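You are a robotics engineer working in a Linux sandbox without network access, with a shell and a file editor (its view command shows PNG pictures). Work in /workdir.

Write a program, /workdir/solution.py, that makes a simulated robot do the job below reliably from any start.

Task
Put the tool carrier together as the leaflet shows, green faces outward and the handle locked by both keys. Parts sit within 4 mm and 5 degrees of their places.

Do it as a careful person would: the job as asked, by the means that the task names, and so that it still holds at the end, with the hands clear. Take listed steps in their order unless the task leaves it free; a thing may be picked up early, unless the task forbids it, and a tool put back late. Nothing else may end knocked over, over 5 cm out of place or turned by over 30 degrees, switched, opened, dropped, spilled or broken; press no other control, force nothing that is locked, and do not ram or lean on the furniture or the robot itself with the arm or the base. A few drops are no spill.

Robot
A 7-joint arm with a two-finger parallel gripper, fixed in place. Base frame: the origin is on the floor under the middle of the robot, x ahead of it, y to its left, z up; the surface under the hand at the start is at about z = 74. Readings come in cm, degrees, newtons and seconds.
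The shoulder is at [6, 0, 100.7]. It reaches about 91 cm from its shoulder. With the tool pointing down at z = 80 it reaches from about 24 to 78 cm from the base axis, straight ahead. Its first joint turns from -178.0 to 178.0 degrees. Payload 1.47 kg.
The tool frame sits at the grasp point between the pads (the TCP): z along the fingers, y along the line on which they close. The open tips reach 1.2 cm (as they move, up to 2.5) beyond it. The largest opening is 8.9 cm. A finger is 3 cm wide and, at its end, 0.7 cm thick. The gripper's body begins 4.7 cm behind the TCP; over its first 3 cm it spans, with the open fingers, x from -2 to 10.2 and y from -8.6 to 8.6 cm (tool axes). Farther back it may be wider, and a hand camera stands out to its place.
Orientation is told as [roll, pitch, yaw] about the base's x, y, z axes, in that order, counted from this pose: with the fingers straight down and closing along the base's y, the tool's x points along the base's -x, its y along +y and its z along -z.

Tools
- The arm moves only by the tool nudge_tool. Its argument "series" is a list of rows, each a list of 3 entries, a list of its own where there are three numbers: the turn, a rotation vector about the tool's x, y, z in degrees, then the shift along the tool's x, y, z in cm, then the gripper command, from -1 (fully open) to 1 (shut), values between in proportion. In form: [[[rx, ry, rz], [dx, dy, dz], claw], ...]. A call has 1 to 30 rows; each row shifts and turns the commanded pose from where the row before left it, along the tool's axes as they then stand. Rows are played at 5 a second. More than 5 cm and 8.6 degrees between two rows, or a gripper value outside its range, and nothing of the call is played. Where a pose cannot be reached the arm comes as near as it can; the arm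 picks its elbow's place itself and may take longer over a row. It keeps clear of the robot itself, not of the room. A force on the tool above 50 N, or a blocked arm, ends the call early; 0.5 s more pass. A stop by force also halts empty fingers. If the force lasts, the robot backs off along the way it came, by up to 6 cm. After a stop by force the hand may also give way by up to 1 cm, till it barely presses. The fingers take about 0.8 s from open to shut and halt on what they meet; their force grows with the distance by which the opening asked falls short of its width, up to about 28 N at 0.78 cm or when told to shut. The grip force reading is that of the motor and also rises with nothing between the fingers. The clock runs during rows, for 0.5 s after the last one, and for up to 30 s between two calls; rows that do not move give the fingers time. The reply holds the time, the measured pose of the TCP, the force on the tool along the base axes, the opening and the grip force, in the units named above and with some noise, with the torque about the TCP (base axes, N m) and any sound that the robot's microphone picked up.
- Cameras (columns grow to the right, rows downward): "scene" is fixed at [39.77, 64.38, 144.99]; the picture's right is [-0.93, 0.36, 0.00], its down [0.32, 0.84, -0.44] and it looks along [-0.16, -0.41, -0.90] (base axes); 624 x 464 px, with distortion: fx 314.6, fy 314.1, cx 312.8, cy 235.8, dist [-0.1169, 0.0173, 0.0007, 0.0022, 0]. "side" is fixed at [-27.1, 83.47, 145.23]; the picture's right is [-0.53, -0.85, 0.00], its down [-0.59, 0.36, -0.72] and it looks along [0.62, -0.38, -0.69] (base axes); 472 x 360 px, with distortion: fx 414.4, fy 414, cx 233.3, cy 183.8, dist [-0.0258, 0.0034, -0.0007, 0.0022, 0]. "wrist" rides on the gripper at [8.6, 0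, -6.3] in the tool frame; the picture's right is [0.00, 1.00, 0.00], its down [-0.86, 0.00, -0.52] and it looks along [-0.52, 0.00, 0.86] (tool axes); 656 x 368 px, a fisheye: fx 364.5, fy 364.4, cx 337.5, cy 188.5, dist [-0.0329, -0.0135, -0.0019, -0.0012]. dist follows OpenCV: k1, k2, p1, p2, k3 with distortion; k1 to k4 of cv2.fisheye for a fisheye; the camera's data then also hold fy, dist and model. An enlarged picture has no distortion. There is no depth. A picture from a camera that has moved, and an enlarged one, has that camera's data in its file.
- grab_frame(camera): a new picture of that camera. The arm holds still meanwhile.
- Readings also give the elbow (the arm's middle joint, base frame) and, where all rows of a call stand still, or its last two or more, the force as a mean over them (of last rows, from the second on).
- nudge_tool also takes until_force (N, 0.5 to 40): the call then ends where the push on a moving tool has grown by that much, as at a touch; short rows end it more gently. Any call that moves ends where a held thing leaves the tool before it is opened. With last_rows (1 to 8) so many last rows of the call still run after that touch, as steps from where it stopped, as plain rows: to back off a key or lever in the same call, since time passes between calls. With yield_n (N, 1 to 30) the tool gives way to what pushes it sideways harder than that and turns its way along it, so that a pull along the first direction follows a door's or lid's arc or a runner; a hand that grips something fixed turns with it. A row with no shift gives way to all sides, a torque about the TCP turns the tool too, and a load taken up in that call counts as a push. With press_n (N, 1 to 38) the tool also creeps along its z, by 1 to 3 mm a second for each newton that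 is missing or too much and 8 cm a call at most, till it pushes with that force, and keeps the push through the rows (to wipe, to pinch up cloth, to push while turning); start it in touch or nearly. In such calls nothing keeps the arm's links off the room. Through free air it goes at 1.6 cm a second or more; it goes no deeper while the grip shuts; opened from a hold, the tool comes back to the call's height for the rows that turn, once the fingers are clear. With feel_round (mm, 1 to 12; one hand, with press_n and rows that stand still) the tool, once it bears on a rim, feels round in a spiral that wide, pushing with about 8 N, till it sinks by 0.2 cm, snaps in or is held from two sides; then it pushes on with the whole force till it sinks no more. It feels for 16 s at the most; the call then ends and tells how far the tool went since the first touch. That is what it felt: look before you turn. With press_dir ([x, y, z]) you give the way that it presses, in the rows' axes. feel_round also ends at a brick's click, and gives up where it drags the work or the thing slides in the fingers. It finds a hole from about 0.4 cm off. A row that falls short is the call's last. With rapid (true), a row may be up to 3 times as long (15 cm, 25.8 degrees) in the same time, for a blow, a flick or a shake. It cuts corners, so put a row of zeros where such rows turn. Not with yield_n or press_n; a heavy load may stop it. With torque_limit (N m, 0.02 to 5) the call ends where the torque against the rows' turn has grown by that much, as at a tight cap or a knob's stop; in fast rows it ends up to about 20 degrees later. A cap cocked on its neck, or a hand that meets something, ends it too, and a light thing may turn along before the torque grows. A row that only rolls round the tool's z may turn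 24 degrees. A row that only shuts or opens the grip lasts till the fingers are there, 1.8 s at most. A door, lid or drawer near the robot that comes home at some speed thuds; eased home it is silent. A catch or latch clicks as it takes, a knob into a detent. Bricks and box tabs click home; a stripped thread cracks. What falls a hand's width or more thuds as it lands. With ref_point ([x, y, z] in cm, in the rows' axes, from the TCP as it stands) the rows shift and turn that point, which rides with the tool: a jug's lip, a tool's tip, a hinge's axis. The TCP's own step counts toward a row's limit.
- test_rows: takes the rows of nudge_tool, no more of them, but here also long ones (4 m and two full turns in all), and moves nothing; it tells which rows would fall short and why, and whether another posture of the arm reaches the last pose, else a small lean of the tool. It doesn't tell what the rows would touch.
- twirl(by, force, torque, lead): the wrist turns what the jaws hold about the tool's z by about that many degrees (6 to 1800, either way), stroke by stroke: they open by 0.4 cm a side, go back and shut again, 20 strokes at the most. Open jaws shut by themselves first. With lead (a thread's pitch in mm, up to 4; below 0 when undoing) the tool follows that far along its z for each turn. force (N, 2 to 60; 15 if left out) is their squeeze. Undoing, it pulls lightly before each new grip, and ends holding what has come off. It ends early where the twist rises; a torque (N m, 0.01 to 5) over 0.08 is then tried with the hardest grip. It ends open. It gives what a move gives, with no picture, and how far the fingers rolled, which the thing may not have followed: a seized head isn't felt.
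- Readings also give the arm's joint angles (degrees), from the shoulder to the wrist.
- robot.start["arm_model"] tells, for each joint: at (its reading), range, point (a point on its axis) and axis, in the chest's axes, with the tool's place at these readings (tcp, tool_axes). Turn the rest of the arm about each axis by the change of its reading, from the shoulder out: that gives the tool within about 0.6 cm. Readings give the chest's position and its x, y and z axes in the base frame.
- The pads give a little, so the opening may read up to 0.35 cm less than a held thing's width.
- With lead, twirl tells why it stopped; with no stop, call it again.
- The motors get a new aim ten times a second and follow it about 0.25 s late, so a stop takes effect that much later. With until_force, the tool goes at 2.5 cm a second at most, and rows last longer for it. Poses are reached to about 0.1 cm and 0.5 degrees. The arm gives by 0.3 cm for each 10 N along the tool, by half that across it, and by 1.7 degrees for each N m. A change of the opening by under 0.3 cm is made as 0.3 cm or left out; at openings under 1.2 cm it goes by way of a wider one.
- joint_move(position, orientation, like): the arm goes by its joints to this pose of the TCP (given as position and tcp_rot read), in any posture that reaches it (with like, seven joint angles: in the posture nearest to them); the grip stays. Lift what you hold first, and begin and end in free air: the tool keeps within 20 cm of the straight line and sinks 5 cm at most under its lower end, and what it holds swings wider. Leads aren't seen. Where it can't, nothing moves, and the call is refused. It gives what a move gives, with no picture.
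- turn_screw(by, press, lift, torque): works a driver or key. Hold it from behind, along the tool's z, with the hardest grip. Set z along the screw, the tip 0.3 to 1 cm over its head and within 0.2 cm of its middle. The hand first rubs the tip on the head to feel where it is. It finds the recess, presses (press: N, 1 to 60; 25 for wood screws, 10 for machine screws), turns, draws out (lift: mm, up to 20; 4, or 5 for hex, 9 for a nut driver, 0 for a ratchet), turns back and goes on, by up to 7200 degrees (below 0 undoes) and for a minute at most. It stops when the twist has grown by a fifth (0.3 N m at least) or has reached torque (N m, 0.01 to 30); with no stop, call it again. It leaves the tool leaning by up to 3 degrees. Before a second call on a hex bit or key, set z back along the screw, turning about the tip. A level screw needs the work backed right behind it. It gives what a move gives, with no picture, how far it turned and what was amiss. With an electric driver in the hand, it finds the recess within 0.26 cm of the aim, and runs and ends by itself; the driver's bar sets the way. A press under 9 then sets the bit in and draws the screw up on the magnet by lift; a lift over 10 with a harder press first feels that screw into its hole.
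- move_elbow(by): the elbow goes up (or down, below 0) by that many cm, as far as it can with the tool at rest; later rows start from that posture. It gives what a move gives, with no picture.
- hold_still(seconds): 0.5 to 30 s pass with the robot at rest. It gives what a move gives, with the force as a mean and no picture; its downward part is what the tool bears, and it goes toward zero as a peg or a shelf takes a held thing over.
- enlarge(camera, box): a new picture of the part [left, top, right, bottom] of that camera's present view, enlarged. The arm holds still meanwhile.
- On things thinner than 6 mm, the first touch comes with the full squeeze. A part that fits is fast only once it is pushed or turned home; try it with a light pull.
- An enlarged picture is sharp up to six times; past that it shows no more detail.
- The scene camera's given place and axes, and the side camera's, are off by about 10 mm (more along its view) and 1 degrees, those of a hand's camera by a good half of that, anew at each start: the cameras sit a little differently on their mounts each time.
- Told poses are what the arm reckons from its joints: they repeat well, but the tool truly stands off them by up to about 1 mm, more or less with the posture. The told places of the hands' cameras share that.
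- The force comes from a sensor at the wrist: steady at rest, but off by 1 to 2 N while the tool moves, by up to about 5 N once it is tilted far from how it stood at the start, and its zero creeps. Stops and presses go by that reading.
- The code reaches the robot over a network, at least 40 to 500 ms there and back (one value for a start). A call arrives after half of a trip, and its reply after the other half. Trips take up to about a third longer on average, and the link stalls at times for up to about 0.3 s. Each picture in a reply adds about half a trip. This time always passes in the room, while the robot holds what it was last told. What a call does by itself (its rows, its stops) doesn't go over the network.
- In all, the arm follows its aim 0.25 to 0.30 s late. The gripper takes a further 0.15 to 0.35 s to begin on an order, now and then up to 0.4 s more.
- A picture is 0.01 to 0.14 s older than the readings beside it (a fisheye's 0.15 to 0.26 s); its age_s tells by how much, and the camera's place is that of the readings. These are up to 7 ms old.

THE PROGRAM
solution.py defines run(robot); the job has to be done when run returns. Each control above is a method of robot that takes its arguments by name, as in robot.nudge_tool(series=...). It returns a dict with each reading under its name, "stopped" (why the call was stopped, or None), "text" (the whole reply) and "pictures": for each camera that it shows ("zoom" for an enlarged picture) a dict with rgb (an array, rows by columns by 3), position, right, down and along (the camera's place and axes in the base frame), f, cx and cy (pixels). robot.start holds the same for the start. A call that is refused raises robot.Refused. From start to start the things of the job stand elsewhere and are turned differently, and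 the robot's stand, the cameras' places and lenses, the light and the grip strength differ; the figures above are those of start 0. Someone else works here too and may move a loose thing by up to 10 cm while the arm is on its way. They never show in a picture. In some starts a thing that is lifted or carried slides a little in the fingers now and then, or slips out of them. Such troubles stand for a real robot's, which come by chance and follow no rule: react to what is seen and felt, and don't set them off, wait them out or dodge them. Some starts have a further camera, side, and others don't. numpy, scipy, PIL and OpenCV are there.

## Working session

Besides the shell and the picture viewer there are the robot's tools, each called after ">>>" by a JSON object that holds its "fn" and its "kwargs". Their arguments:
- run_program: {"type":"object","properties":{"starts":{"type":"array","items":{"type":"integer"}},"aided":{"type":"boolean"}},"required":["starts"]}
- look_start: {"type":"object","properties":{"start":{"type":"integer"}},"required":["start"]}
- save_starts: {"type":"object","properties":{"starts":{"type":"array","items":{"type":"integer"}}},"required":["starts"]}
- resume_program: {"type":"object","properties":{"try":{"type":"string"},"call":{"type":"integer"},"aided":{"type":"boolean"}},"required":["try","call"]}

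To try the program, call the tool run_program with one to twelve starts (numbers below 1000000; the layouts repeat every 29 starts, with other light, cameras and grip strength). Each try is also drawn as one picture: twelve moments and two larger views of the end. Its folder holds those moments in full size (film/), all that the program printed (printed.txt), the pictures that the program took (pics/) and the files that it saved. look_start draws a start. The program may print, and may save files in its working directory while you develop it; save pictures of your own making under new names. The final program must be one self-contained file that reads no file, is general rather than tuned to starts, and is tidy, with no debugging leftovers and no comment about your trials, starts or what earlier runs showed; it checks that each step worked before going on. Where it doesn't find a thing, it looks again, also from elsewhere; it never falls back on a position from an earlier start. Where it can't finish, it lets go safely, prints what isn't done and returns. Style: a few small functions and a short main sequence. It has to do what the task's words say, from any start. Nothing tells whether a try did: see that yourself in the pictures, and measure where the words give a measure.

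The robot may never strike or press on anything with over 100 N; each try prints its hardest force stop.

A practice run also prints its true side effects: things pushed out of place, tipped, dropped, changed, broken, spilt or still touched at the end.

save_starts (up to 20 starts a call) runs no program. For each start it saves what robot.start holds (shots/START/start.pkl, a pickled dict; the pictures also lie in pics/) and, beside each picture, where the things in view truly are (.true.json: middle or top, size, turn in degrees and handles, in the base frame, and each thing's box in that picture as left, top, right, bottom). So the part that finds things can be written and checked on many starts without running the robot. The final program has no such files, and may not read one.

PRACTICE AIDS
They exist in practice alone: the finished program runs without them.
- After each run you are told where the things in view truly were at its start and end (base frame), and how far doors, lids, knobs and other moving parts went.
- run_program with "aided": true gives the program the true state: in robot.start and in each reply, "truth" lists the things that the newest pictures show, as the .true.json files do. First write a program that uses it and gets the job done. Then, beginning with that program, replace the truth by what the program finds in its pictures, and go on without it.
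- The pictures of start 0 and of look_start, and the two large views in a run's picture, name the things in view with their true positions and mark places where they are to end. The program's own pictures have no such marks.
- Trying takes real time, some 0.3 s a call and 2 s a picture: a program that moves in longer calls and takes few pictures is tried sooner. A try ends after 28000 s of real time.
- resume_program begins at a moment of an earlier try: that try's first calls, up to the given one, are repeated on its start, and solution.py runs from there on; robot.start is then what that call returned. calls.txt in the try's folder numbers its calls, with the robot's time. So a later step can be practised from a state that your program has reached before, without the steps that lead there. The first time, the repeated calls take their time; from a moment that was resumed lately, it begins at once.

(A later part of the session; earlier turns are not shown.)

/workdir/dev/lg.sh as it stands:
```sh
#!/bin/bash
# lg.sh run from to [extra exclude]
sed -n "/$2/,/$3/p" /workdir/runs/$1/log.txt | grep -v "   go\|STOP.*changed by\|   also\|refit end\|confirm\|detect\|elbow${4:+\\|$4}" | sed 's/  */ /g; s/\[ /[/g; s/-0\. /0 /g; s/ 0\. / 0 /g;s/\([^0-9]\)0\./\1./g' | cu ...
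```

>>> {"fn": "run_program", "kwargs": {"starts": [39,40,41,42,43]}}

```text
start 39: the program ran to its end; ended at 1366 s after 573 calls; force stops 0; side effects: none; picture: runs/054_start39/film.png
truly, at the start (base frame, cm): carrier end middle [55.3, 20.0, 81.5], turned -84.0 degrees; carrier end middle [55.5, -22.0, 81.5], turned -164.0 degrees; floor slat middle [56.5, 3.5, 74.7], turned 18.0 degrees; floor slat middle [42.2, -17.1, 74.7], turned -22.0 degrees; floor slat middle [38.6, -31.6, 74.7], turned 172.0 degrees; carrier side middle [48.8, 28.5, 77.2], turned -7.0 degrees; carrier divider middle [33.4, 9.0, 76.4], turned 24.0 degrees; handle key middle [36.9, 0.9, 77.3], turned 24.0 degrees; carrier side middle [46.7, 33.5, 77.2], turned 180.0 degrees; carrier divider middle [37.8, 10.9, 76.4], turned 24.0 degrees; handle key middle [41.3, 2.8, 77.3], turned 24.0 degrees; bit holder middle [59.2, -5.6, 74.8], turned -27.0 degrees; handle bar middle [59.9, 39.5, 75.1], turned 12.0 degrees
truly, at the end (base frame, cm): carrier end middle [40.8, -25.8, 81.5], turned 43.0 degrees; carrier end middle [53.3, -14.0, 81.5], turned -137.0 degrees; floor slat middle [45.1, -17.7, 75.9], turned -137.0 degrees; floor slat middle [47.1, -20.0, 75.9], turned 43.0 degrees; floor slat middle [49.2, -22.2, 75.9], turned -137.0 degrees; carrier side middle [50.7, -23.7, 77.2], turned 43.0 degrees; carrier divider middle [44.6, -22.2, 78.5], turned 43.0 degrees; handle key middle [39.5, -27.1, 87.5], turned -137.0 degrees; carrier side middle [43.5, -16.1, 77.2], turned -137.0 degrees; carrier divider middle [49.5, -17.6, 78.5], turned 43.0 degrees; handle key middle [54.7, -12.7, 87.5], turned -136.0 degrees; bit holder middle [47.1, -19.9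, 80.0], turned -136.0 degrees; handle bar middle [47.1, -19.9, 86.8], turned 44.0 degrees; walnut rail middle [41.7, -39.5, 74.9], turned -1.0 degrees; soccer ball middle [73.1, -34.1, 84.2], turned -84.0 degrees; walnut rail middle [41.7, -47.5, 74.9], turned 1.0 degrees
truly, parts that move: third grey pliers jaw turns from 0 (shut) to 28 (open) degrees: 13.1 at the start, 13.1 to 13.1 on the way, 13.1 at the end
Step 5: the slat slipped out of the fingers.
Step 5: the slat is not where it was.
The tool carrier is together and its handle is locked.

start 40: the program ran to its end; ended at 898 s after 400 calls; force stops 0; side effects: none; picture: runs/054_start40/film.png
truly, at the start (base frame, cm): carrier end middle [31.9, 58.0, 81.5], turned -42.0 degrees; carrier end middle [57.8, 36.0, 81.5], turned -139.0 degrees; floor slat middle [36.2, 44.1, 74.7], turned 126.0 degrees; floor slat middle [47.3, 27.0, 74.7], turned 64.0 degrees; floor slat middle [56.7, 49.0, 74.7], turned -60.0 degrees; carrier side middle [18.1, 60.1, 77.2], turned 52.0 degrees; carrier divider middle [18.7, 42.0, 76.4], turned 56.0 degrees; handle key middle [25.9, 37.0, 77.3], turned 56.0 degrees; carrier side middle [19.9, 72.5, 77.2], turned -133.0 degrees; carrier divider middle [21.4, 45.9, 76.4], turned 56.0 degrees; handle key middle [28.6, 40.9, 77.3], turned 56.0 degrees; bit holder middle [41.5, 53.0, 74.8], turned 142.0 degrees; handle bar middle [4.5, 68.7, 75.1], turned 43.0 degrees; slotted stand middle [22.0, 42.6, 74.9], turned -34.0 degrees
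truly, at the end (base frame, cm): carrier end middle [53.5, 18.2, 81.5], turned 131.0 degrees; carrier end middle [42.3, 31.2, 81.5], turned -49.0 degrees; floor slat middle [50.2, 26.7, 75.9], turned -49.0 degrees; floor slat middle [45.7, 22.8, 75.9], turned 131.0 degrees; floor slat middle [48.0, 24.7, 75.9], turned -49.0 degrees; carrier side middle [51.9, 28.1, 77.2], turned 131.0 degrees; carrier divider middle [45.7, 27.2, 78.5], turned 131.0 degrees; handle key middle [54.8, 16.8, 87.5], turned 131.0 degrees; carrier side middle [43.9, 21.2, 77.2], turned -49.0 degrees; carrier divider middle [50.2, 22.1, 78.5], turned 131.0 degrees; handle key middle [41.1, 32.6, 87.5], turned -49.0 degrees; bit holder middle [48.0, 24.7, 80.0], turned 131.0 degrees; handle bar middle [48.0, 24.7, 86.8], turned -49.0 degrees; walnut rail middle [61.0, 12.1, 74.9], turned 44.0 degrees; walnut rail middle [66.6, 6.5, 74.9], turned 46.0 degrees; walnut rail middle [77.9, 17.8, 74.9], turned -44.0 degrees
The tool carrier is together and its handle is locked.

start 41: the program ran to its end; ended at 1669 s after 639 calls; force stops 0; side effects: none; picture: runs/054_start41/film.png
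truly, at the start (base frame, cm): carrier end middle [32.0, 56.3, 81.5], turned -41.0 degrees; carrier end middle [63.8, 29.9, 81.5], turned -132.0 degrees; floor slat middle [47.0, 23.3, 74.7], turned -139.0 degrees; floor slat middle [40.1, 48.9, 74.7], turned 5.0 degrees; floor slat middle [54.4, 17.6, 74.7], turned 41.0 degrees; carrier side middle [23.9, 63.1, 77.2], turned 46.0 degrees; carrier divider middle [27.5, 37.7, 76.4], turned 49.0 degrees; handle key middle [34.1, 31.9, 77.3], turned 49.0 degrees; carrier side middle [17.7, 65.5, 77.2], turned -129.0 degrees; carrier divider middle [30.7, 41.3, 76.4], turned 49.0 degrees; handle key middle [37.3, 35.5, 77.3], turned 49.0 degrees; bit holder middle [56.0, 10.6, 74.8], turned -146.0 degrees; handle bar middle [14.4, 70.5, 75.1], turned 48.0 degrees; slotted stand middle [30.9, 37.9, 74.9], turned -41.0 degrees
truly, at the end (base frame, cm): carrier end middle [40.4, 54.0, 81.5], turned -49.0 degrees; carrier end middle [51.7, 41.0, 81.5], turned 131.0 degrees; floor slat middle [46.1, 47.5, 75.9], turned -49.0 degrees; floor slat middle [43.8, 45.5, 75.9], turned -49.0 degrees; floor slat middle [48.4, 49.5, 75.9], turned -49.0 degrees; carrier side middle [50.0, 50.9, 77.2], turned 131.0 degrees; carrier divider middle [43.8, 50.1, 78.5], turned 131.0 degrees; handle key middle [52.9, 39.6, 87.5], turned -50.0 degrees; carrier side middle [42.1, 44.1, 77.2], turned -49.0 degrees; carrier divider middle [48.3, 45.0, 78.5], turned 131.0 degrees; handle key middle [39.3, 55.5, 87.5], turned -49.0 degrees; bit holder middle [46.0, 47.5, 80.0], turned -49.0 degrees; handle bar middle [46.1, 47.5, 86.8], turned 131.0 degrees; slotted stand middle [30.9, 37.9, 74.9], turned -41.0 degrees; carrier leaflet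 middle [58.9, 70.7, 87.3], turned -47.0 degrees; soccer ball middle [77.8, 34.2, 84.2], turned -53.0 degrees
Step 1: the slat slipped out of the fingers.
Step 10: the bit holder slipped out of the fingers.
Step 11: the handle bar has slid in the fingers.
Step 11: the handle bar slipped out of the fingers.
The tool carrier is together and its handle is locked.

start 42: the program ran to its end; ended at 857 s after 392 calls; force stops 0; side effects: none; picture: runs/054_start42/film.png
truly, at the start (base frame, cm): carrier end middle [54.0, 18.9, 81.5], turned -101.0 degrees; carrier end middle [58.7, -17.8, 81.5], turned -165.0 degrees; floor slat middle [39.9, -7.1, 74.7], turned -6.0 degrees; floor slat middle [41.6, -19.7, 74.7], turned -128.0 degrees; floor slat middle [58.0, 5.9, 74.7], turned 51.0 degrees; carrier side middle [48.5, 24.8, 77.2], turned 1.0 degrees; carrier divider middle [37.2, 16.0, 76.4], turned 2.0 degrees; handle key middle [37.6, 7.3, 77.3], turned 2.0 degrees; carrier side middle [54.8, 35.1, 77.2], turned -166.0 degrees; carrier divider middle [42.0, 16.3, 76.4], turned 2.0 degrees; handle key middle [42.4, 7.5, 77.3], turned 2.0 degrees; bit holder middle [35.3, 0.8, 74.8], turned 178.0 degrees; handle bar middle [50.3, 46.8, 75.1], turned 1.0 degrees
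truly, at the end (base frame, cm): carrier end middle [58.8, -9.6, 81.5], turned -110.0 degrees; carrier end middle [53.0, -25.8, 81.5], turned 70.0 degrees; floor slat middle [56.0, -17.7, 75.9], turned 70.0 degrees; floor slat middle [53.2, -16.7, 75.9], turned -110.0 degrees; floor slat middle [58.9, -18.7, 75.9], turned 70.0 degrees; carrier side middle [51.0, -15.9, 77.2], turned -110.0 degrees; carrier divider middle [54.8, -20.9, 78.5], turned 70.0 degrees; handle key middle [52.3, -27.5, 87.5], turned -110.0 degrees; carrier side middle [60.9, -19.5, 77.2], turned 70.0 degrees; carrier divider middle [57.1, -14.5, 78.5], turned 70.0 degrees; handle key middle [59.5, -7.8, 87.5], turned -110.0 degrees; bit holder middle [56.0, -17.7, 80.0], turned 70.0 degrees; handle bar middle [55.9, -17.7, 86.8], turned 70.0 degrees; soccer ball middle [74.3, -28.0, 84.2], turned -84.0 degrees; walnut rail middle [41.7, -34.5, 74.9], turned -1.0 degrees; walnut rail middle [57.7, -42.5, 74.9], turned -89.0 degrees
truly, parts that move: third grey pliers jaw turns from 0 (shut) to 28 (open) degrees: 13.1 at the start, 13.1 to 13.1 on the way, 13.1 at the end
The tool carrier is together and its handle is locked.

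start 43: the program ran to its end; ended at 2575 s after 924 calls; force stops 1, the hardest at 70 N; side effects: tt slat1 is still touched; picture: runs/054_start43/film.png
truly, at the start (base frame, cm): carrier end middle [38.7, 56.7, 81.5], turned -65.0 degrees; carrier end middle [65.0, 24.8, 81.5], turned -132.0 degrees; floor slat middle [57.2, 9.8, 74.7], turned 70.0 degrees; floor slat middle [56.3, 37.2, 74.7], turned 42.0 degrees; floor slat middle [49.5, 18.6, 74.7], turned 65.0 degrees; carrier side middle [25.2, 57.8, 77.2], turned 53.0 degrees; carrier divider middle [33.5, 30.3, 76.4], turned 74.0 degrees; handle key middle [42.0, 27.9, 77.3], turned 74.0 degrees; carrier side middle [21.9, 63.2, 77.2], turned -126.0 degrees; carrier divider middle [34.8, 34.9, 76.4], turned 74.0 degrees; handle key middle [43.3, 32.6, 77.3], turned 74.0 degrees; bit holder middle [49.4, 53.3, 74.8], turned 21.0 degrees; handle bar middle [16.9, 66.1, 75.1], turned 43.0 degrees; slotted stand middle [36.5, 32.0, 74.9], turned -16.0 degrees
truly, at the end (base frame, cm): carrier end middle [46.0, 42.0, 81.5], turned 165.0 degrees; carrier end middle [29.3, 46.3, 81.5], turned -14.0 degrees; floor slat middle [39.3, 50.4, 74.7], turned -17.0 degrees; floor slat middle [37.8, 44.6, 75.9], turned 163.0 degrees; floor slat middle [38.5, 47.5, 75.9], turned -17.0 degrees; carrier side middle [55.0, 20.1, 85.4], turned 144.0 degrees; carrier divider middle [33.5, 30.3, 76.4], turned 74.0 degrees; handle key middle [42.0, 27.9, 77.3], turned 74.0 degrees; carrier side middle [20.5, 64.6, 75.9], turned -134.0 degrees; carrier divider middle [34.8, 34.9, 76.4], turned 74.0 degrees; handle key middle [43.3, 32.6, 77.3], turned 74.0 degrees; bit holder middle [49.4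, 53.3, 74.8], turned 20.0 degrees; handle bar middle [16.9, 66.1, 75.1], turned 43.0 degrees; slotted stand middle [36.5, 32.0, 74.9], turned -16.0 degrees; carrier leaflet middle [65.4, 63.7, 87.3], turned -46.0 degrees; soccer ball middle [83.9, 34.0, 84.2], turned -54.0 degrees
Step 6: the side slipped out of the fingers.
Step 6: the side is not where it was.
Step 6: stopped in row 25: the force on the tool passed its limit at 70 N (the readings are from after the stop); the commanded pose is now the measured one.
Step 5: the slat had to be pushed free.
Step 3: the slat had to be pushed free.
Step 3: the slat is in the way of the fingers.
Step 3: the slat is in the way of the fingers.
Step 3: the slat is in the way of the fingers.
Step 3: the slat is in the way of the fingers.
Step 3: the slat had to be pushed free.
Step 3: the slat had to be pushed free.
Step 3: the slat is in the way of the fingers.
```

```bash
cd /workdir; bash dev/lg.sh 054_start43 "state 5 " "state T5" "refit\|confirm\|  also" | cut -c1-150 | head -130
```

```text
== state 5 call 154 time 367.40 cpu 21
true_end [-.12 -.35 .03 -.18 0 .09]
 grip 1.40 1.40 [-.4 0 . ]
 inspect slat .76 moved [-.06 .04 0 .01 .01 .18] off [.01 -.07 0 . .01 -.09] #24
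true_end [-.01 .06 .01 -.11 0 -.08]
push_slat 4.55
pick side .22 [. 0 5.68] [. 0 1.] 3.20 0 [71.46 60.98 79.64 161.91 0 0 ]
 sight side [-.06 .1 0 0 0 -.04]
 there side .90 #25
 there side .87 #26
 grip 1.21 1.20 [-.4 .2 0 ]
 STOP 176 stopped in row 7: the held thing left the tool; the commanded pose is now the measured one
 SOUND 176 est position: [.02, .02, 100.7]
chest axes: [[1.0, .0, .0], [.0, 1.0, .0], [.0, .0, 1.0]]
heard: thud
stopped in row 7: the held thing left the tool; the commanded pose is now the measured one
TROUBLE 5 the side slipped out of the fingers
== state T1 call 176 time 414.70 cpu 23
tour 2 call 214
carrier [(.87), (.86), (.84), (.82), (.84)]
hunt [('side', (.55))]
hunt [('side', (.88))]
mount [-.01 -.04 .74 -.13 .25 -.17] 14 missing []
 STOCK side [20.65 64.58 75.66] [.01 -.94 .34] err .00 tilt 70.10 70.10
 STOCK side [21.28 60.97 75.79] [. -.91 .42] err .00 tilt 65.08 65.08
 inspect slat .77 moved [.02 -.02 .01 -.01 0 .16] off [. -.08 0 -.01 .01 -.11] #27
== state 5 call 234 time 586.30 cpu 89
true_end [.01 .06 .01 -.12 0 -.05]
push_slat 4.55
parking side 12.17
pick side 2.45 [-.11 -2.15 3.2 ] [. -.91 .42] 8.40 0 [75.26 62.31 77.74 148.19 13.89 -25.41]
 unwind [48.3, 20.0, 24.2, 120.5, 17.8, 18.2, -170.9] ((1.5086688388046665), (2.8365203527674763))
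 sight side [.14 .04 .12 0 -.12 .05]
 there side .88 #28
 there side .88 #29
 grip 6.41 6.40 [-.9 -1.1 0 ]
 measure .82 [. -.05 .06 -.01 -.02 -.07] carrier [-.04 .01 0 0 0 .02] #30
 lower [.06 -.12 .01 .28 .02 -.06] [-1.1 .2 1.7]
parking side 12.27
pick side 1.40 [-.11 -1.9 3.2 ] [.01 -.94 .34] 8.40 0 [76.79 65.79 77.45 147.32 9.02 -23.22]
 sight side [.24 .04 .15 0 .14 -.05]
 there side .59 #31
 there side .27 #32
TROUBLE 5 the side is not where it was
== state T2 call 259 time 666.30 cpu 102
tour 3 call 301
carrier [(.74), (.83), (.85), (.83), (.86)]
hunt [('side', (.89)), ('handle bar', (.64))]
hunt [('handle bar', (.85))]
mount [.02 -.01 .71 -.09 .21 -.17] 14 missing []
 STOCK side [55.9 28.48 74.59] [. -1. -.] err .00 tilt 90.00 90.00
 STOCK side [20.64 64.58 75.85] [-.02 .94 .35] err .00 tilt 69.76 69.76
 inspect slat .77 moved [.01 .01 0 -.01 .01 -.01] off [.34 -.11 0 -.02 0 -.07] #33
== state 5 call 322 time 850.10 cpu 173
true_end [1.68 -.14 -.03 -.03 -.01 2.16]
 grip 1.40 1.40 [-.3 -.2 .1]
 inspect slat .28 moved [-.1 -.09 0 0 .01 .61] off [-.06 .65 0 -.02 .01 5.69] #34
true_end [-.03 .01 .01 -.09 0 .18]
push_slat 4.71
 inspect slat .27 moved [-.08 .02 .01 0 0 -.03] off [-.13 .68 0 -.03 .01 5.57] #35
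push_slat 4.63
parking side 5.65
pick side .94 [-.31 -2.08 3.2 ] [. -1. -.] 8.40 0 [29.48 57.25 76.67 50.27 34.61 -28.76]
 sight side [-.06 .01 .02 0 -.05 0 ]
 there side .90 #36
 there side .92 #37
 grip 6.41 6.40 [-1. -1.4 .1]
 measure .89 [-.01 .04 -.02 -.04 .33 .01] carrier [.11 .05 0 . 0 -.11] #38
 lower [-.17 -.01 .01 -.11 .03 -.23] [.7 -2.4 .1]
parking side 1.36
pick side .90 [-.77 0 5.93] [-1. 0 .] 3.20 0 [23.99 55.12 86.17 38.18 -23.49 29.87]
 STOP 362 stopped in row 25: the force on the tool passed its limit at 70 N (the readings are from a
TROUBLE 5 stopped in row 25: the force on the tool passed its limit at 70 N (the readings 
== state T3 call 362 time 962.90 cpu 187
tour 4 call 402
carrier [(.85), (.83), (.48), (.46), (.36)]
mount [-.01 -.07 .69 -.17 .25 -.19] 14 missing []
 STOCK side [55.11 20.15 85.4 ] [-1. 0 .] err .00 tilt 89.97 89.97
 STOCK side [20.62 64.57 75.87] [-.02 .94 .35] err .00 tilt 69.76 69.76
 inspect slat .84 moved [. .05 -.01 .01 0 -1.07] off [. .2 .01 -.04 .02 .61] #39
== state 4 call 406 time 1066.30 cpu 194
parking slat inf
hemmed slat []
push slat [35.16 37.93 78.55] [1. 1.73 0 ] [52.45 47.85 78.55 -82.45 0 . ]
 pushed [36.19 39.7 78.6 ] [-.8 -.6 -.3]
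TROUBLE 4 the slat had to be pushed free
== state T4 call 411 time 1085.40 cpu 197
tour 5 call 451
carrier [(.83), (.83), (.23), (.27)]
hunt [('slat', (.84))]
hunt [('slat', (.62))]
hunt [('slat', (.4))]
mount [-.01 -.09 .74 -.2 .25 -.17] 13 missing ['slat']
 STOCK side [55.1 20.15 85.39] [-1. 0 .] err .00 tilt 89.95 89.95
 STOCK side [20.64 64.58 75.85] [-.02 .94 .35] err .00 tilt 69.76 69.76
 STOCK slat [38.78 47.81 76.04] [.03 .14 .99] err .00 tilt 8.12 8.12
 STOCK slat [37.1 42.05 76.61] [-.09 .12 .99] err .00 tilt 8.72 8.72
 inspect end .81 moved [.02 -.01 -.01 -.05 0 . ] off [. -.01 -.01 -.04 .07 .13] #40
== state 2 call 470 time 1258.10 cpu 256
parking slat inf
hemmed slat []
push slat [36.03 38.06 79.42] [.52 1.93 0 ] [51.72 48.48 79.42 -156.72 0 . ]
 pushed [36.6 39.96 79.44] [-.3 -.2 -.1]
TROUBLE 2 the slat had to be pushed free
== state T5 call 476 time 1280.00 cpu 259
```

View /workdir/runs/054_start43/film.png

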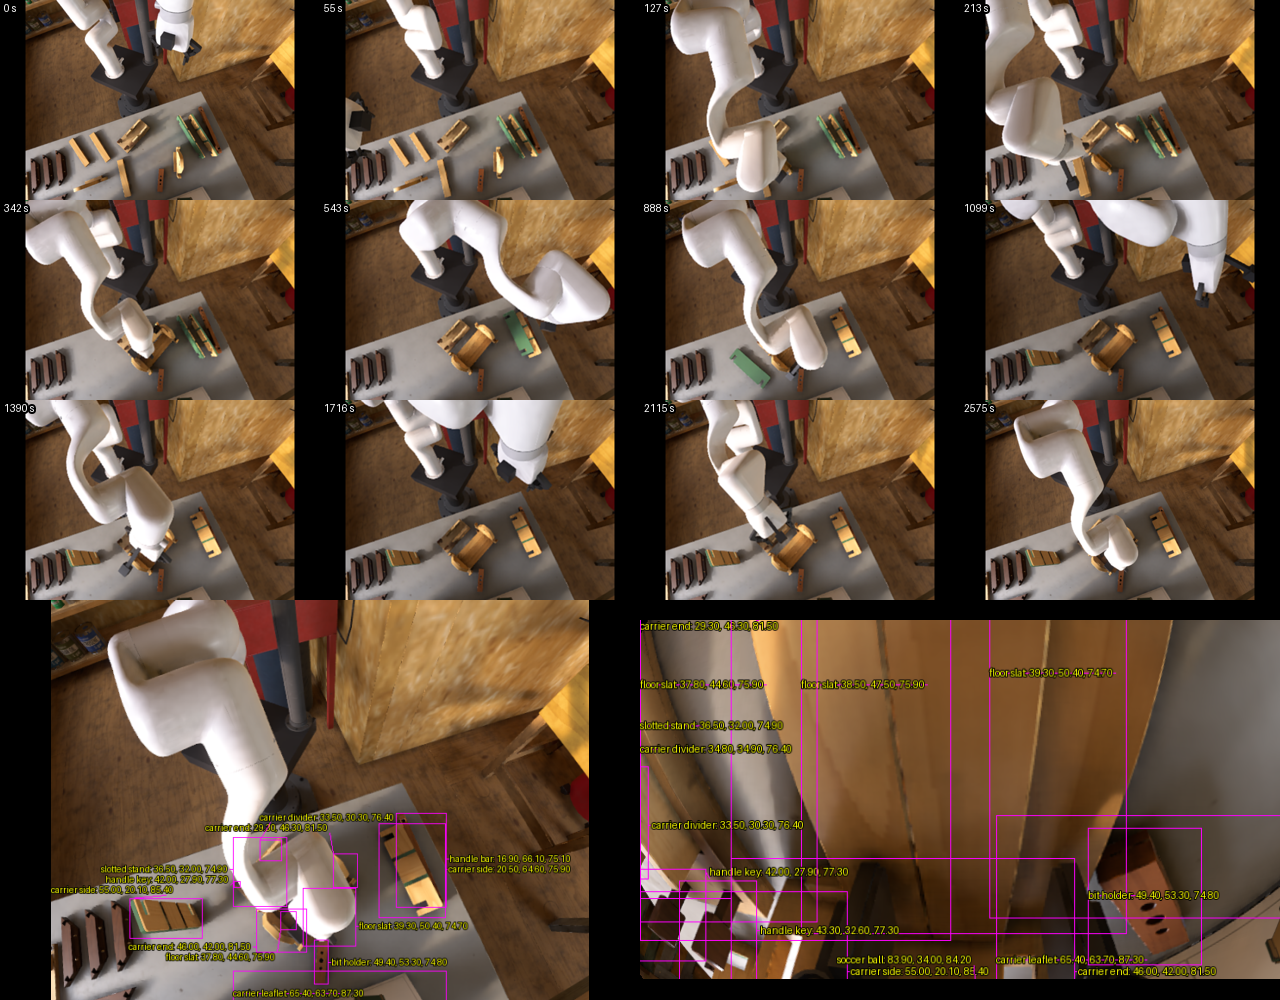

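```bash
cd /workdir; wc -l src/*.py; cat src/10_base.py src/20_shapes.py
```

```text
    90 src/10_base.py
     8 src/15_note.py
   180 src/20_shapes.py
   120 src/30_arm.py
   589 src/40_see.py
   354 src/50_plan.py
   713 src/60_work.py
    26 src/hooks_bar.py
   116 src/hooks_dev.py
    18 src/hooks_elbow.py
    17 src/hooks_hand.py
    21 src/hooks_ramp.py
    17 src/hooks_survey.py
  2269 total
"""Puts the wooden tool carrier together in the order of its leaflet.

Lengths are in cm, angles in degrees, and a pose is a 4 x 4 matrix in the base frame.
"""
from collections import namedtuple
from contextlib import suppress
from functools import lru_cache
from itertools import combinations, permutations, product

import cv2
import numpy as np
from scipy import fft, ndimage
from scipy.optimize import least_squares
from scipy.spatial import ConvexHull, cKDTree
from scipy.spatial.transform import Rotation

inv, norm = np.linalg.inv, np.linalg.norm

TABLE = 74.0
SHOULDER = np.array([6.0, 0.0, 100.7])
FULL_OPEN = 8.88
DOWN = np.diag([-1.0, 1.0, -1.0, 1.0])
CAMERA = np.array([[0, -0.8561, -0.5168, 8.635], [1, 0, 0, 0], [0, -0.5168, 0.8561, -6.32], [0, 0, 0, 1]])


class Trouble(Exception):
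    """A step did not work."""


# ---------------------------------------------------------------- poses

def shift(x=0.0, y=0.0, z=0.0):
    T = np.eye(4)
    T[:3, 3] = x, y, z
    return T


def turn(x=0.0, y=0.0, z=0.0):
    T = np.eye(4)
    T[:3, :3] = Rotation.from_rotvec([x, y, z], degrees=True).as_matrix()
    return T


SAME, REVERSED = turn(), turn(z=180)


def twist(v):
    return shift(*v[:3]) @ turn(*v[3:])


def untwist(T):
    return np.r_[T[:3, 3], Rotation.from_matrix(T[:3, :3]).as_rotvec(degrees=True)]


def apply(T, points):
    return points @ T[:3, :3].T + T[:3, 3]


def unit(v):
    return v / (norm(v, axis=-1, keepdims=True) + 1e-12)


def wrap(angle):
    return (angle + 180) % 360 - 180


def heading(v):
    return np.degrees(np.arctan2(v[1], v[0]))


def gap(A, B):
    """Distance and angle between two poses."""
    v = untwist(inv(A) @ B)
    return norm(v[:3]), norm(v[3:])


def upward(pose):
    """The axis of a part that points up."""
    k = np.argmax(abs(pose[2, :3]))
    return np.sign(pose[2, k]) * np.eye(3)[k]


def upright(pose):
    return upward(pose)[2] > 0


def around(bearing, radius, z):
    return shift(*SHOULDER[:2], z) @ turn(z=bearing) @ shift(radius)


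# ---------------------------------------------------------------- shapes

WOOD, GREEN, RED, ANY = range(4)


def slab(profile, y0, y1):
    """Corners of a convex (x, z) profile drawn out along y."""
    return np.array([(x, y, z) for x, z in profile for y in (y0, y1)], float)


def block(x0, x1, y0, y1, z0, z1):
    return slab(product((x0, x1), (z0, z1)), y0, y1)


def pair(corners):
    return [corners, corners * [-1, 1, 1]]


def even(half):
    return half + [(-x, z) for x, z in half]


class Solid:
    """A body of convex pieces, each with a colour."""

    def __init__(self, *groups):
        self.pieces = [p for _, pieces in groups for p in pieces]
        self.colours = [colour for colour, pieces in groups for _ in pieces]
        self.planes = [np.unique(ConvexHull(p).equations.round(6) + 0.0, axis=0) for p in self.pieces]
        self.corners = np.vstack(self.pieces)
        self.size = np.ptp(self.corners, axis=0)
        self.middle = (self.corners.min(0) + self.corners.max(0)) / 2
        self.firsts = np.cumsum([0] + [len(p) for p in self.planes[:-1]])
        self.all_planes = np.vstack(self.planes)

    def distances(self, points):
        """How far each point lies outside each piece."""
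        return np.maximum.reduceat(points @ self.all_planes[:, :3].T + self.all_planes[:, 3], self.firsts, axis=1)

    def hides(self, points, eye):
        """Which points the body hides from the eye."""
        height = points @ self.all_planes[:, :3].T + self.all_planes[:, 3] + 0.02
        slope = (eye - points) @ self.all_planes[:, :3].T + 1e-12
        enter = np.maximum.reduceat(np.where(slope < 0, -height / slope, 0), self.firsts, axis=1)
        leave = np.minimum.reduceat(np.where(slope > 0, -height / slope, 1), self.firsts, axis=1)
        return (np.maximum(enter, 0) < np.minimum(leave, 1)).any(1)


class Shape(Solid):
    """A solid with points along its edges (to see it by) and on its skin (to keep clear of it)."""

    def __init__(self, *groups, bevel=0.06):
        super().__init__(*groups)
        self.bevel = bevel
        self.edges = np.vstack([self.edge_points(k) for k in range(len(self.pieces))])
        skins = [self.skin_points(k) for k in range(len(self.pieces))]
        self.skin = np.vstack(skins)
        self.skin_colours = np.repeat(self.colours, [len(s) for s in skins])
        self.cloud = np.vstack([self.corners, self.edges[::10, 0], self.skin[:, 0]])

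    def edge_points(self, k):
        """Rows of point, direction and the two face normals; seams within one colour are left out."""
        corners, planes, rows = self.pieces[k], self.planes[k], []
        on = abs(corners @ planes[:, :3].T + planes[:, 3]) < 1e-3
        for i, j in combinations(range(len(planes)), 2):
            ends = corners[on[:, i] & on[:, j]]
            if len(ends) == 2 and norm(ends[1] - ends[0]) > 0.38:
                length, way = norm(ends[1] - ends[0]), unit(ends[1] - ends[0])
                for s in np.linspace(0.12, length - 0.12, int(7 + 12 * length ** 0.75)):
                    rows.append([ends[0] + s * way, way, planes[i, :3], planes[j, :3]])
        rows = np.array(rows)
        real = np.ones(len(rows), bool)
        for a, b in ((rows[:, 2], rows[:, 3]), (rows[:, 3], rows[:, 2])):
            beyond = rows[:, 0] + 0.04 * unit(b - a * (a * b).sum(1, keepdims=True)) - 0.02 * a
            real &= self.distances(beyond)[:, np.equal(self.colours, self.colours[k])].min(1) > 0
        return rows[real]

    def skin_points(self, k):
        """Rows of point and normal."""
        corners, rows = self.pieces[k], []
        spans = zip(corners.min(0), corners.max(0))
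        grid = np.array(list(product(*[np.linspace(a + 0.2, b - 0.2, int(1.5 + b - a)) for a, b in spans])))
        for plane in self.planes[k]:
            points = grid - (grid @ plane[:3] + plane[3])[:, None] * plane[:3]
            points = points[np.unique(np.round(points / 0.8), axis=0, return_index=True)[1]]
            bare = self.distances(points + 0.05 * plane[:3]).min(1) > 0
            rows += [[p, plane[:3]] for p in points[bare & (self.distances(points)[:, k] < 1e-3)]]
        return np.array(rows).reshape(-1, 2, 3)


def side_layer(y0, y1, middle):
    return (middle + pair(block(8.57, 10.03, y0, y1, 3.2, 6.4))
            + pair(slab([(10.03, 0), (11.4, 0), (11.4, 6), (11, 6.4), (10.03, 6.4)], y0, y1)))


# Every part stands on z = 0, is longest along x and is gripped across y.
END = Shape((WOOD, [block(-6.8, 6.8, -0.7, 0.7, 0, 3.2), block(-4.55, 4.55, 0.7, 2.1, 0, 1.2),
                    slab(even([(4.6, 3.2), (4.6, 6.4), (4.3, 7.85), (3.11, 11.5)]), -0.7, 0.7),
                    slab(even([(2.26, 14.1), (2.19, 14.3), (1.45, 15)]), -0.7, 0.7)]
             + pair(slab([(1.1, 11.5), (3.11, 11.5), (2.26, 14.1), (1.1, 14.1)], -0.7, 0.7))
             + pair(slab([(5.87, 3.2), (6.8, 3.2), (6.8, 6.2), (6.6, 6.4), (6.07, 6.4), (5.87, 6.2)], -0.7, 0.7))),
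            bevel=0.08)
SLAT = Shape((WOOD, [block(-8.54, 8.54, -1.5, 1.5, 0, 1.4)]))
SIDE = Shape((GREEN, side_layer(-0.6, 0.2, [block(-8.57, 8.57, -0.6, 0.2, 0, 6.4)])),
             (WOOD, side_layer(0.2, 0.6, [slab(even([(2.97, 0), (2.97, 6.23), (2.8, 6.4)]), 0.2, 0.6)]
                               + pair(slab([(3.83, 0), (3.83, 6.23), (4, 6.4), (8.57, 6.4), (8.57, 0)], 0.2, 0.6)))),
             bevel=0.04)
DIVIDER = Shape((WOOD, [block(-5, 5, -0.4, 0.4, 0, 3.2)]
                 + pair(slab([(1.24, 3.2), (1.24, 3.65), (1.39, 3.8), (5, 3.8), (5, 3.2)], -0.4, 0.4))), bevel=0.04)
HOLDER = Shape((RED, [block(-5, 5, -1.2, 1.2, 0.6, 1.6), block(-2.95, 2.95, -1.2, 1.2, 0, 0.6)]
                + pair(block(3.86, 5, -1.2, 1.2, 0, 0.6))), bevel=0.04)
CHEEK = slab([(0.43, 0), (0.43, 2.08), (0.55, 2.2), (0.9, 2.2), (0.9, 0)], 9.8, 11.1)[:, [1, 0, 2]]
BAR = Shape((RED, [slab(even([(10.03, 0), (10.03, 2.08), (9.91, 2.2)]), -0.9, 0.9)] + pair(CHEEK) + pair(CHEEK * [1, -1, 1])
             + pair(np.vstack([slab([(10.89, 0), (10.89, 2.08), (11.01, 2.2), (12, 2.2), (12, 0)], -0.9, 0.9),
                               block(12, 12.8, -0.65, 0.65, 0.25, 1.95)[4:]]))), bevel=0.1)
KEY = Shape((RED, [np.vstack([block(-1.2, 1.2, -0.3, 0.3, 3.3, 5.5), block(-1.1, 1.1, -0.4, 0.4, 3.3, 5.5),
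                              block(-1.1, 1.1, -0.3, 0.3, 3.2, 5.6)]),
                   np.vstack([block(-0.4, 0.4, -0.4, 0.4, 0.6, 3.2), slab([(-0.22, 0), (0.22, 0)], -0.22, 0.22)])]), bevel=0)
STAND = Shape((WOOD, [block(-8.4, 8.4, -3.8, 3.8, 0, 0.5)]
               + [block(-8.4, 8.4, *y, 0.5, 1.9) for y in ((-3.8, -2.88), (-1.93, 1.93), (2.88, 3.8))]
               + [block(*x, y, y + 0.95, 0.5, 1.9) for x in ((-8.4, -7.5), (2.75, 5.92), (6.88, 8.4)) for y in (-2.88, 1.93)]),
              bevel=0.04)
IN_STAND = [(shape, shift(x, y, 0.5)) for shape, x in ((DIVIDER, -2.4), (KEY, 6.4)) for y in (-2.4, 2.4)]
FULL_STAND = Shape((WOOD, [block(-8.4, 8.4, -3.8, 3.8, 0, 1.9)]),
                   *[(s.colours[0], [apply(T, p) for p in s.pieces]) for s, T in IN_STAND])
LOPSIDED = END, SIDE, STAND, FULL_STAND
KIT = {SIDE: 2, END: 2, STAND: 1, SLAT: 3, BAR: 1, HOLDER: 1, DIVIDER: 2, KEY: 2}
NAMES = {END: "end", SLAT: "slat", SIDE: "side", DIVIDER: "divider", HOLDER: "bit holder", BAR: "handle bar", KEY: "key",
         STAND: "stand", FULL_STAND: "stand"}

# The ways in which a part can lie: upright, upside down and flat; and how it stands on end.
LYING, ON_END = [turn(x=angle) for angle in (0, 180, 90, -90)], [turn(y=90), turn(y=-90)]


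def resting(shape, rotation):
    """The pose in which the shape, turned like this, lies about the origin on z = 0."""
    return shift(*-apply(rotation, shape.middle)[:2], -apply(rotation, shape.corners)[:, 2].min()) @ rotation


def tip_depth(width):
    """How far the finger tips stand out beyond the TCP."""
    return np.sqrt(5.5 ** 2 - (width / 2 - 0.83) ** 2) - 2.97


@lru_cache(None)
def gripper(width):
    """The hand in the tool's axes: fingers, knuckles, body, wrist and camera."""
    y, z = width / 2, tip_depth(width)
    knuckle = y + 5.25 - 0.13 * width
    finger = [block(-1.55, 1.55, y, y + 0.7, z - 1.2, z), block(-1.55, 1.55, y, y + 1.5, z - 4.4, z - 0.85),
              np.vstack([block(-1.55, 1.55, y + 0.3, y + 1.7, z - 6, z - 4), block(-1.55, 1.55, y, y + 3.2, -6, z - 5.9)]),
              block(-0.65, 0.65, y + 2, knuckle, -7.5, z - 6.2 - 0.12 * width)]
    body = [np.vstack([block(-2.5, 2.5, -5.1, 5.1, -6, -4.7), block(-3.75, 3.75, -4.6, 4.6, -15, -14)]),
            block(-3.8, 3.8, -5.2, 5.2, -30, -15), block(-5.6, -3, -1.6, 1.6, -12, -8.3),
            slab([(7.2, -7.7), (8.5, -9.8), (10.75, -8.55), (9.5, -6.5)], -1.25, 1.25),
            slab([(3, -12.7), (3, -11.4), (8, -8.6), (8, -9.5)], -0.5, 0.5)]
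    return Solid((ANY, finger + [p * [1, -1, 1] for p in finger] + body))


class Part:
    def __init__(self, name, shape, pose):
        self.name, self.shape, self.pose = name, shape, pose
        self.failed_grips = []

    def cloud(self):
        return apply(self.pose, self.shape.cloud)

    def middle(self):
        return apply(self.pose, self.shape.middle)

    def point(self, x=0.0, y=0.0, z=0.0):
        return apply(self.pose, np.array([x, y, z]))

    def in_stand(self):
        return self.shape in (DIVIDER, KEY) and upright(self.pose) and abs(self.pose[2, 3] - TABLE - 0.5) < 0.3

    def at(self, pose):
        return Part(self.name, self.shape, pose)
```

```bash
cd /workdir; cat src/30_arm.py
```

```text
# ---------------------------------------------------------------- the arm

def wrist_joint(tool):
    """Where the joint before the last lies: behind the hand and towards the shoulder."""
    axis = tool[:3, 2]
    behind = tool[:3, 3] - 24.7 * axis
    return behind + 7.6 * unit(np.cross(axis, np.cross(SHOULDER - behind, axis)))


def spare_reach(tool):
    """How much farther the arm could stretch, or fold, with the tool at this pose."""
    wrist = wrist_joint(tool) - SHOULDER
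    return min(64.9 - norm(wrist), norm(wrist[:2]) - 16, norm(tool[:2, 3] - SHOULDER[:2]) - 21)


def polar(tool):
    """Bearing, radius, height, roll of the last joint and lean of a tool pose."""
    offset = tool[:3, 3] - SHOULDER
    bearing = heading(offset)
    axis = (turn(z=-bearing) @ tool)[:3, 2]
    lean = unit(np.cross([0, 0, -1], axis)) * np.degrees(np.arccos(np.clip(-axis[2], -1, 1)))
    roll = heading((turn(*-lean) @ turn(z=-bearing) @ tool)[:3, 0])
    return np.array([bearing, norm(offset[:2]), tool[2, 3], roll, *lean[:2]])


def unpolar(v):
    return around(*v[:3]) @ turn(*v[4:]) @ turn(z=v[3] + 180) @ DOWN


def aimed(spot, roll, pitch, height):
    """The tool pose at which the camera looks at a spot from this far above it."""
    tool = turn(z=heading(spot - SHOULDER) + roll + 180) @ DOWN @ turn(y=pitch)
    camera = tool @ CAMERA
    return shift(*(spot - camera[:3, 3] + camera[:3, 2] * height / camera[2, 2])) @ tool


def line(start, goal, step=3.5):
    """Poses on the straight way to goal, a row apart."""
    distance, angle = gap(start, goal)
    n = max(1, int(np.ceil(max(distance / step, angle / min(8.0, 4 * step)))))
    v = untwist(inv(start) @ goal)
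    return [start @ twist(v * k / n) for k in range(1, n + 1)]


def sweep(start, goal):
    """Poses on a straight way that turns the tool so that the last joint stays in its range."""
    a, b = polar(start), polar(goal)

    def between(t):
        offset = start[:3, 3] * (1 - t) + goal[:3, 3] * t - SHOULDER
        return unpolar([heading(offset), max(norm(offset[:2]), min(a[1], b[1], 42)), *(a + (b - a) * t)[2:]])

    steps = np.array([gap(between(k / 8), between((k + 1) / 8)) for k in range(8)])
    n = max(1, int(np.ceil(8 * (steps / [4.0, 7.5]).max())))
    return [between(k / n) for k in range(1, n + 1)]


class Arm:
    """Plays poses as rows and keeps the latest readings."""

    def __init__(self, robot):
        self.robot = robot
        self.width = FULL_OPEN
        self.read(robot.start)
        self.aim = self.pose

    def read(self, reply):
        self.reply = reply
        lean = Rotation.from_euler("xyz", reply["tcp_rot"], degrees=True).as_rotvec(degrees=True)
        self.pose = shift(*reply["position"]) @ turn(*lean) @ DOWN
        self.opening = reply["opening"]
        self.force = np.array(reply["ft_force"])
        return reply["stopped"]

    def play(self, poses, width=None, rest=1, **guard):
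        """Runs through the poses; gives the reason if the robot stopped early."""
        self.width = self.width if width is None else width
        claw = float(np.clip(1 - 2 * self.width / FULL_OPEN, -1, 1))
        poses = [self.aim] + list(poses)
        steps = [untwist(inv(a) @ b) for a, b in zip(poses, poses[1:])] + [np.zeros(6)] * rest
        rows = [[v[3:].tolist(), v[:3].tolist(), claw] for v in steps]
        for k in range(0, len(rows), 30):
            stopped = self.read(self.robot.nudge_tool(series=rows[k:k + 30], **guard))
            if stopped or "out of reach" in self.reply["text"]:
                break
        # The motors leave out the very smallest steps; asking for these again would only make them hunt.
        way, spin = untwist(inv(self.pose) @ poses[-1]).reshape(2, 3)
        self.aim = self.pose @ shift(*unit(way) * min(norm(way) / 2, 0.04)) @ turn(*unit(spin) * min(norm(spin), 0.28))
        return stopped

    def go(self, goal, step=3.5, **options):
        stopped = self.play(line(self.pose, goal, step), **options)
        note("   go", untwist(inv(goal) @ self.pose), self.force, stopped and stopped[:60] or "")
        return stopped

    def jaws(self, width):
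        self.play([], width)

    def drift(self):
        """How far the upper arm has twisted; it does so by itself, above all with the hand near the shoulder."""
        return abs(self.reply["joint angles"][2])

    def straighten(self):
        """Brings the arm by its joints into its plain posture. The hand must be well clear of things."""
        bearing, _, _, roll = polar(self.pose)[:4]
        for pose in (self.pose, unpolar([bearing, 50, 120, np.clip(roll, -150, 150), 0, 0])):
            angles = Rotation.from_matrix((pose @ DOWN)[:3, :3]).as_euler("xyz", degrees=True)
            with suppress(self.robot.Refused):
                self.read(self.robot.joint_move(position=pose[:3, 3].tolist(), orientation=angles.tolist(),
                                                like=[bearing, 20, 0, 90, 0, 70, -roll]))
                break
        self.aim = self.pose
        note("   elbow", self.reply["joint angles"], self.pose[:3, 3])

    def picture(self, width):
        """The middle of the wrist camera's view, this many pixels wide and free of distortion."""
        box = [337 - width // 2, 0, 337 + width // 2, 368]
        return self.robot.enlarge(camera="wrist", box=box)["pictures"]["zoom"]
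```

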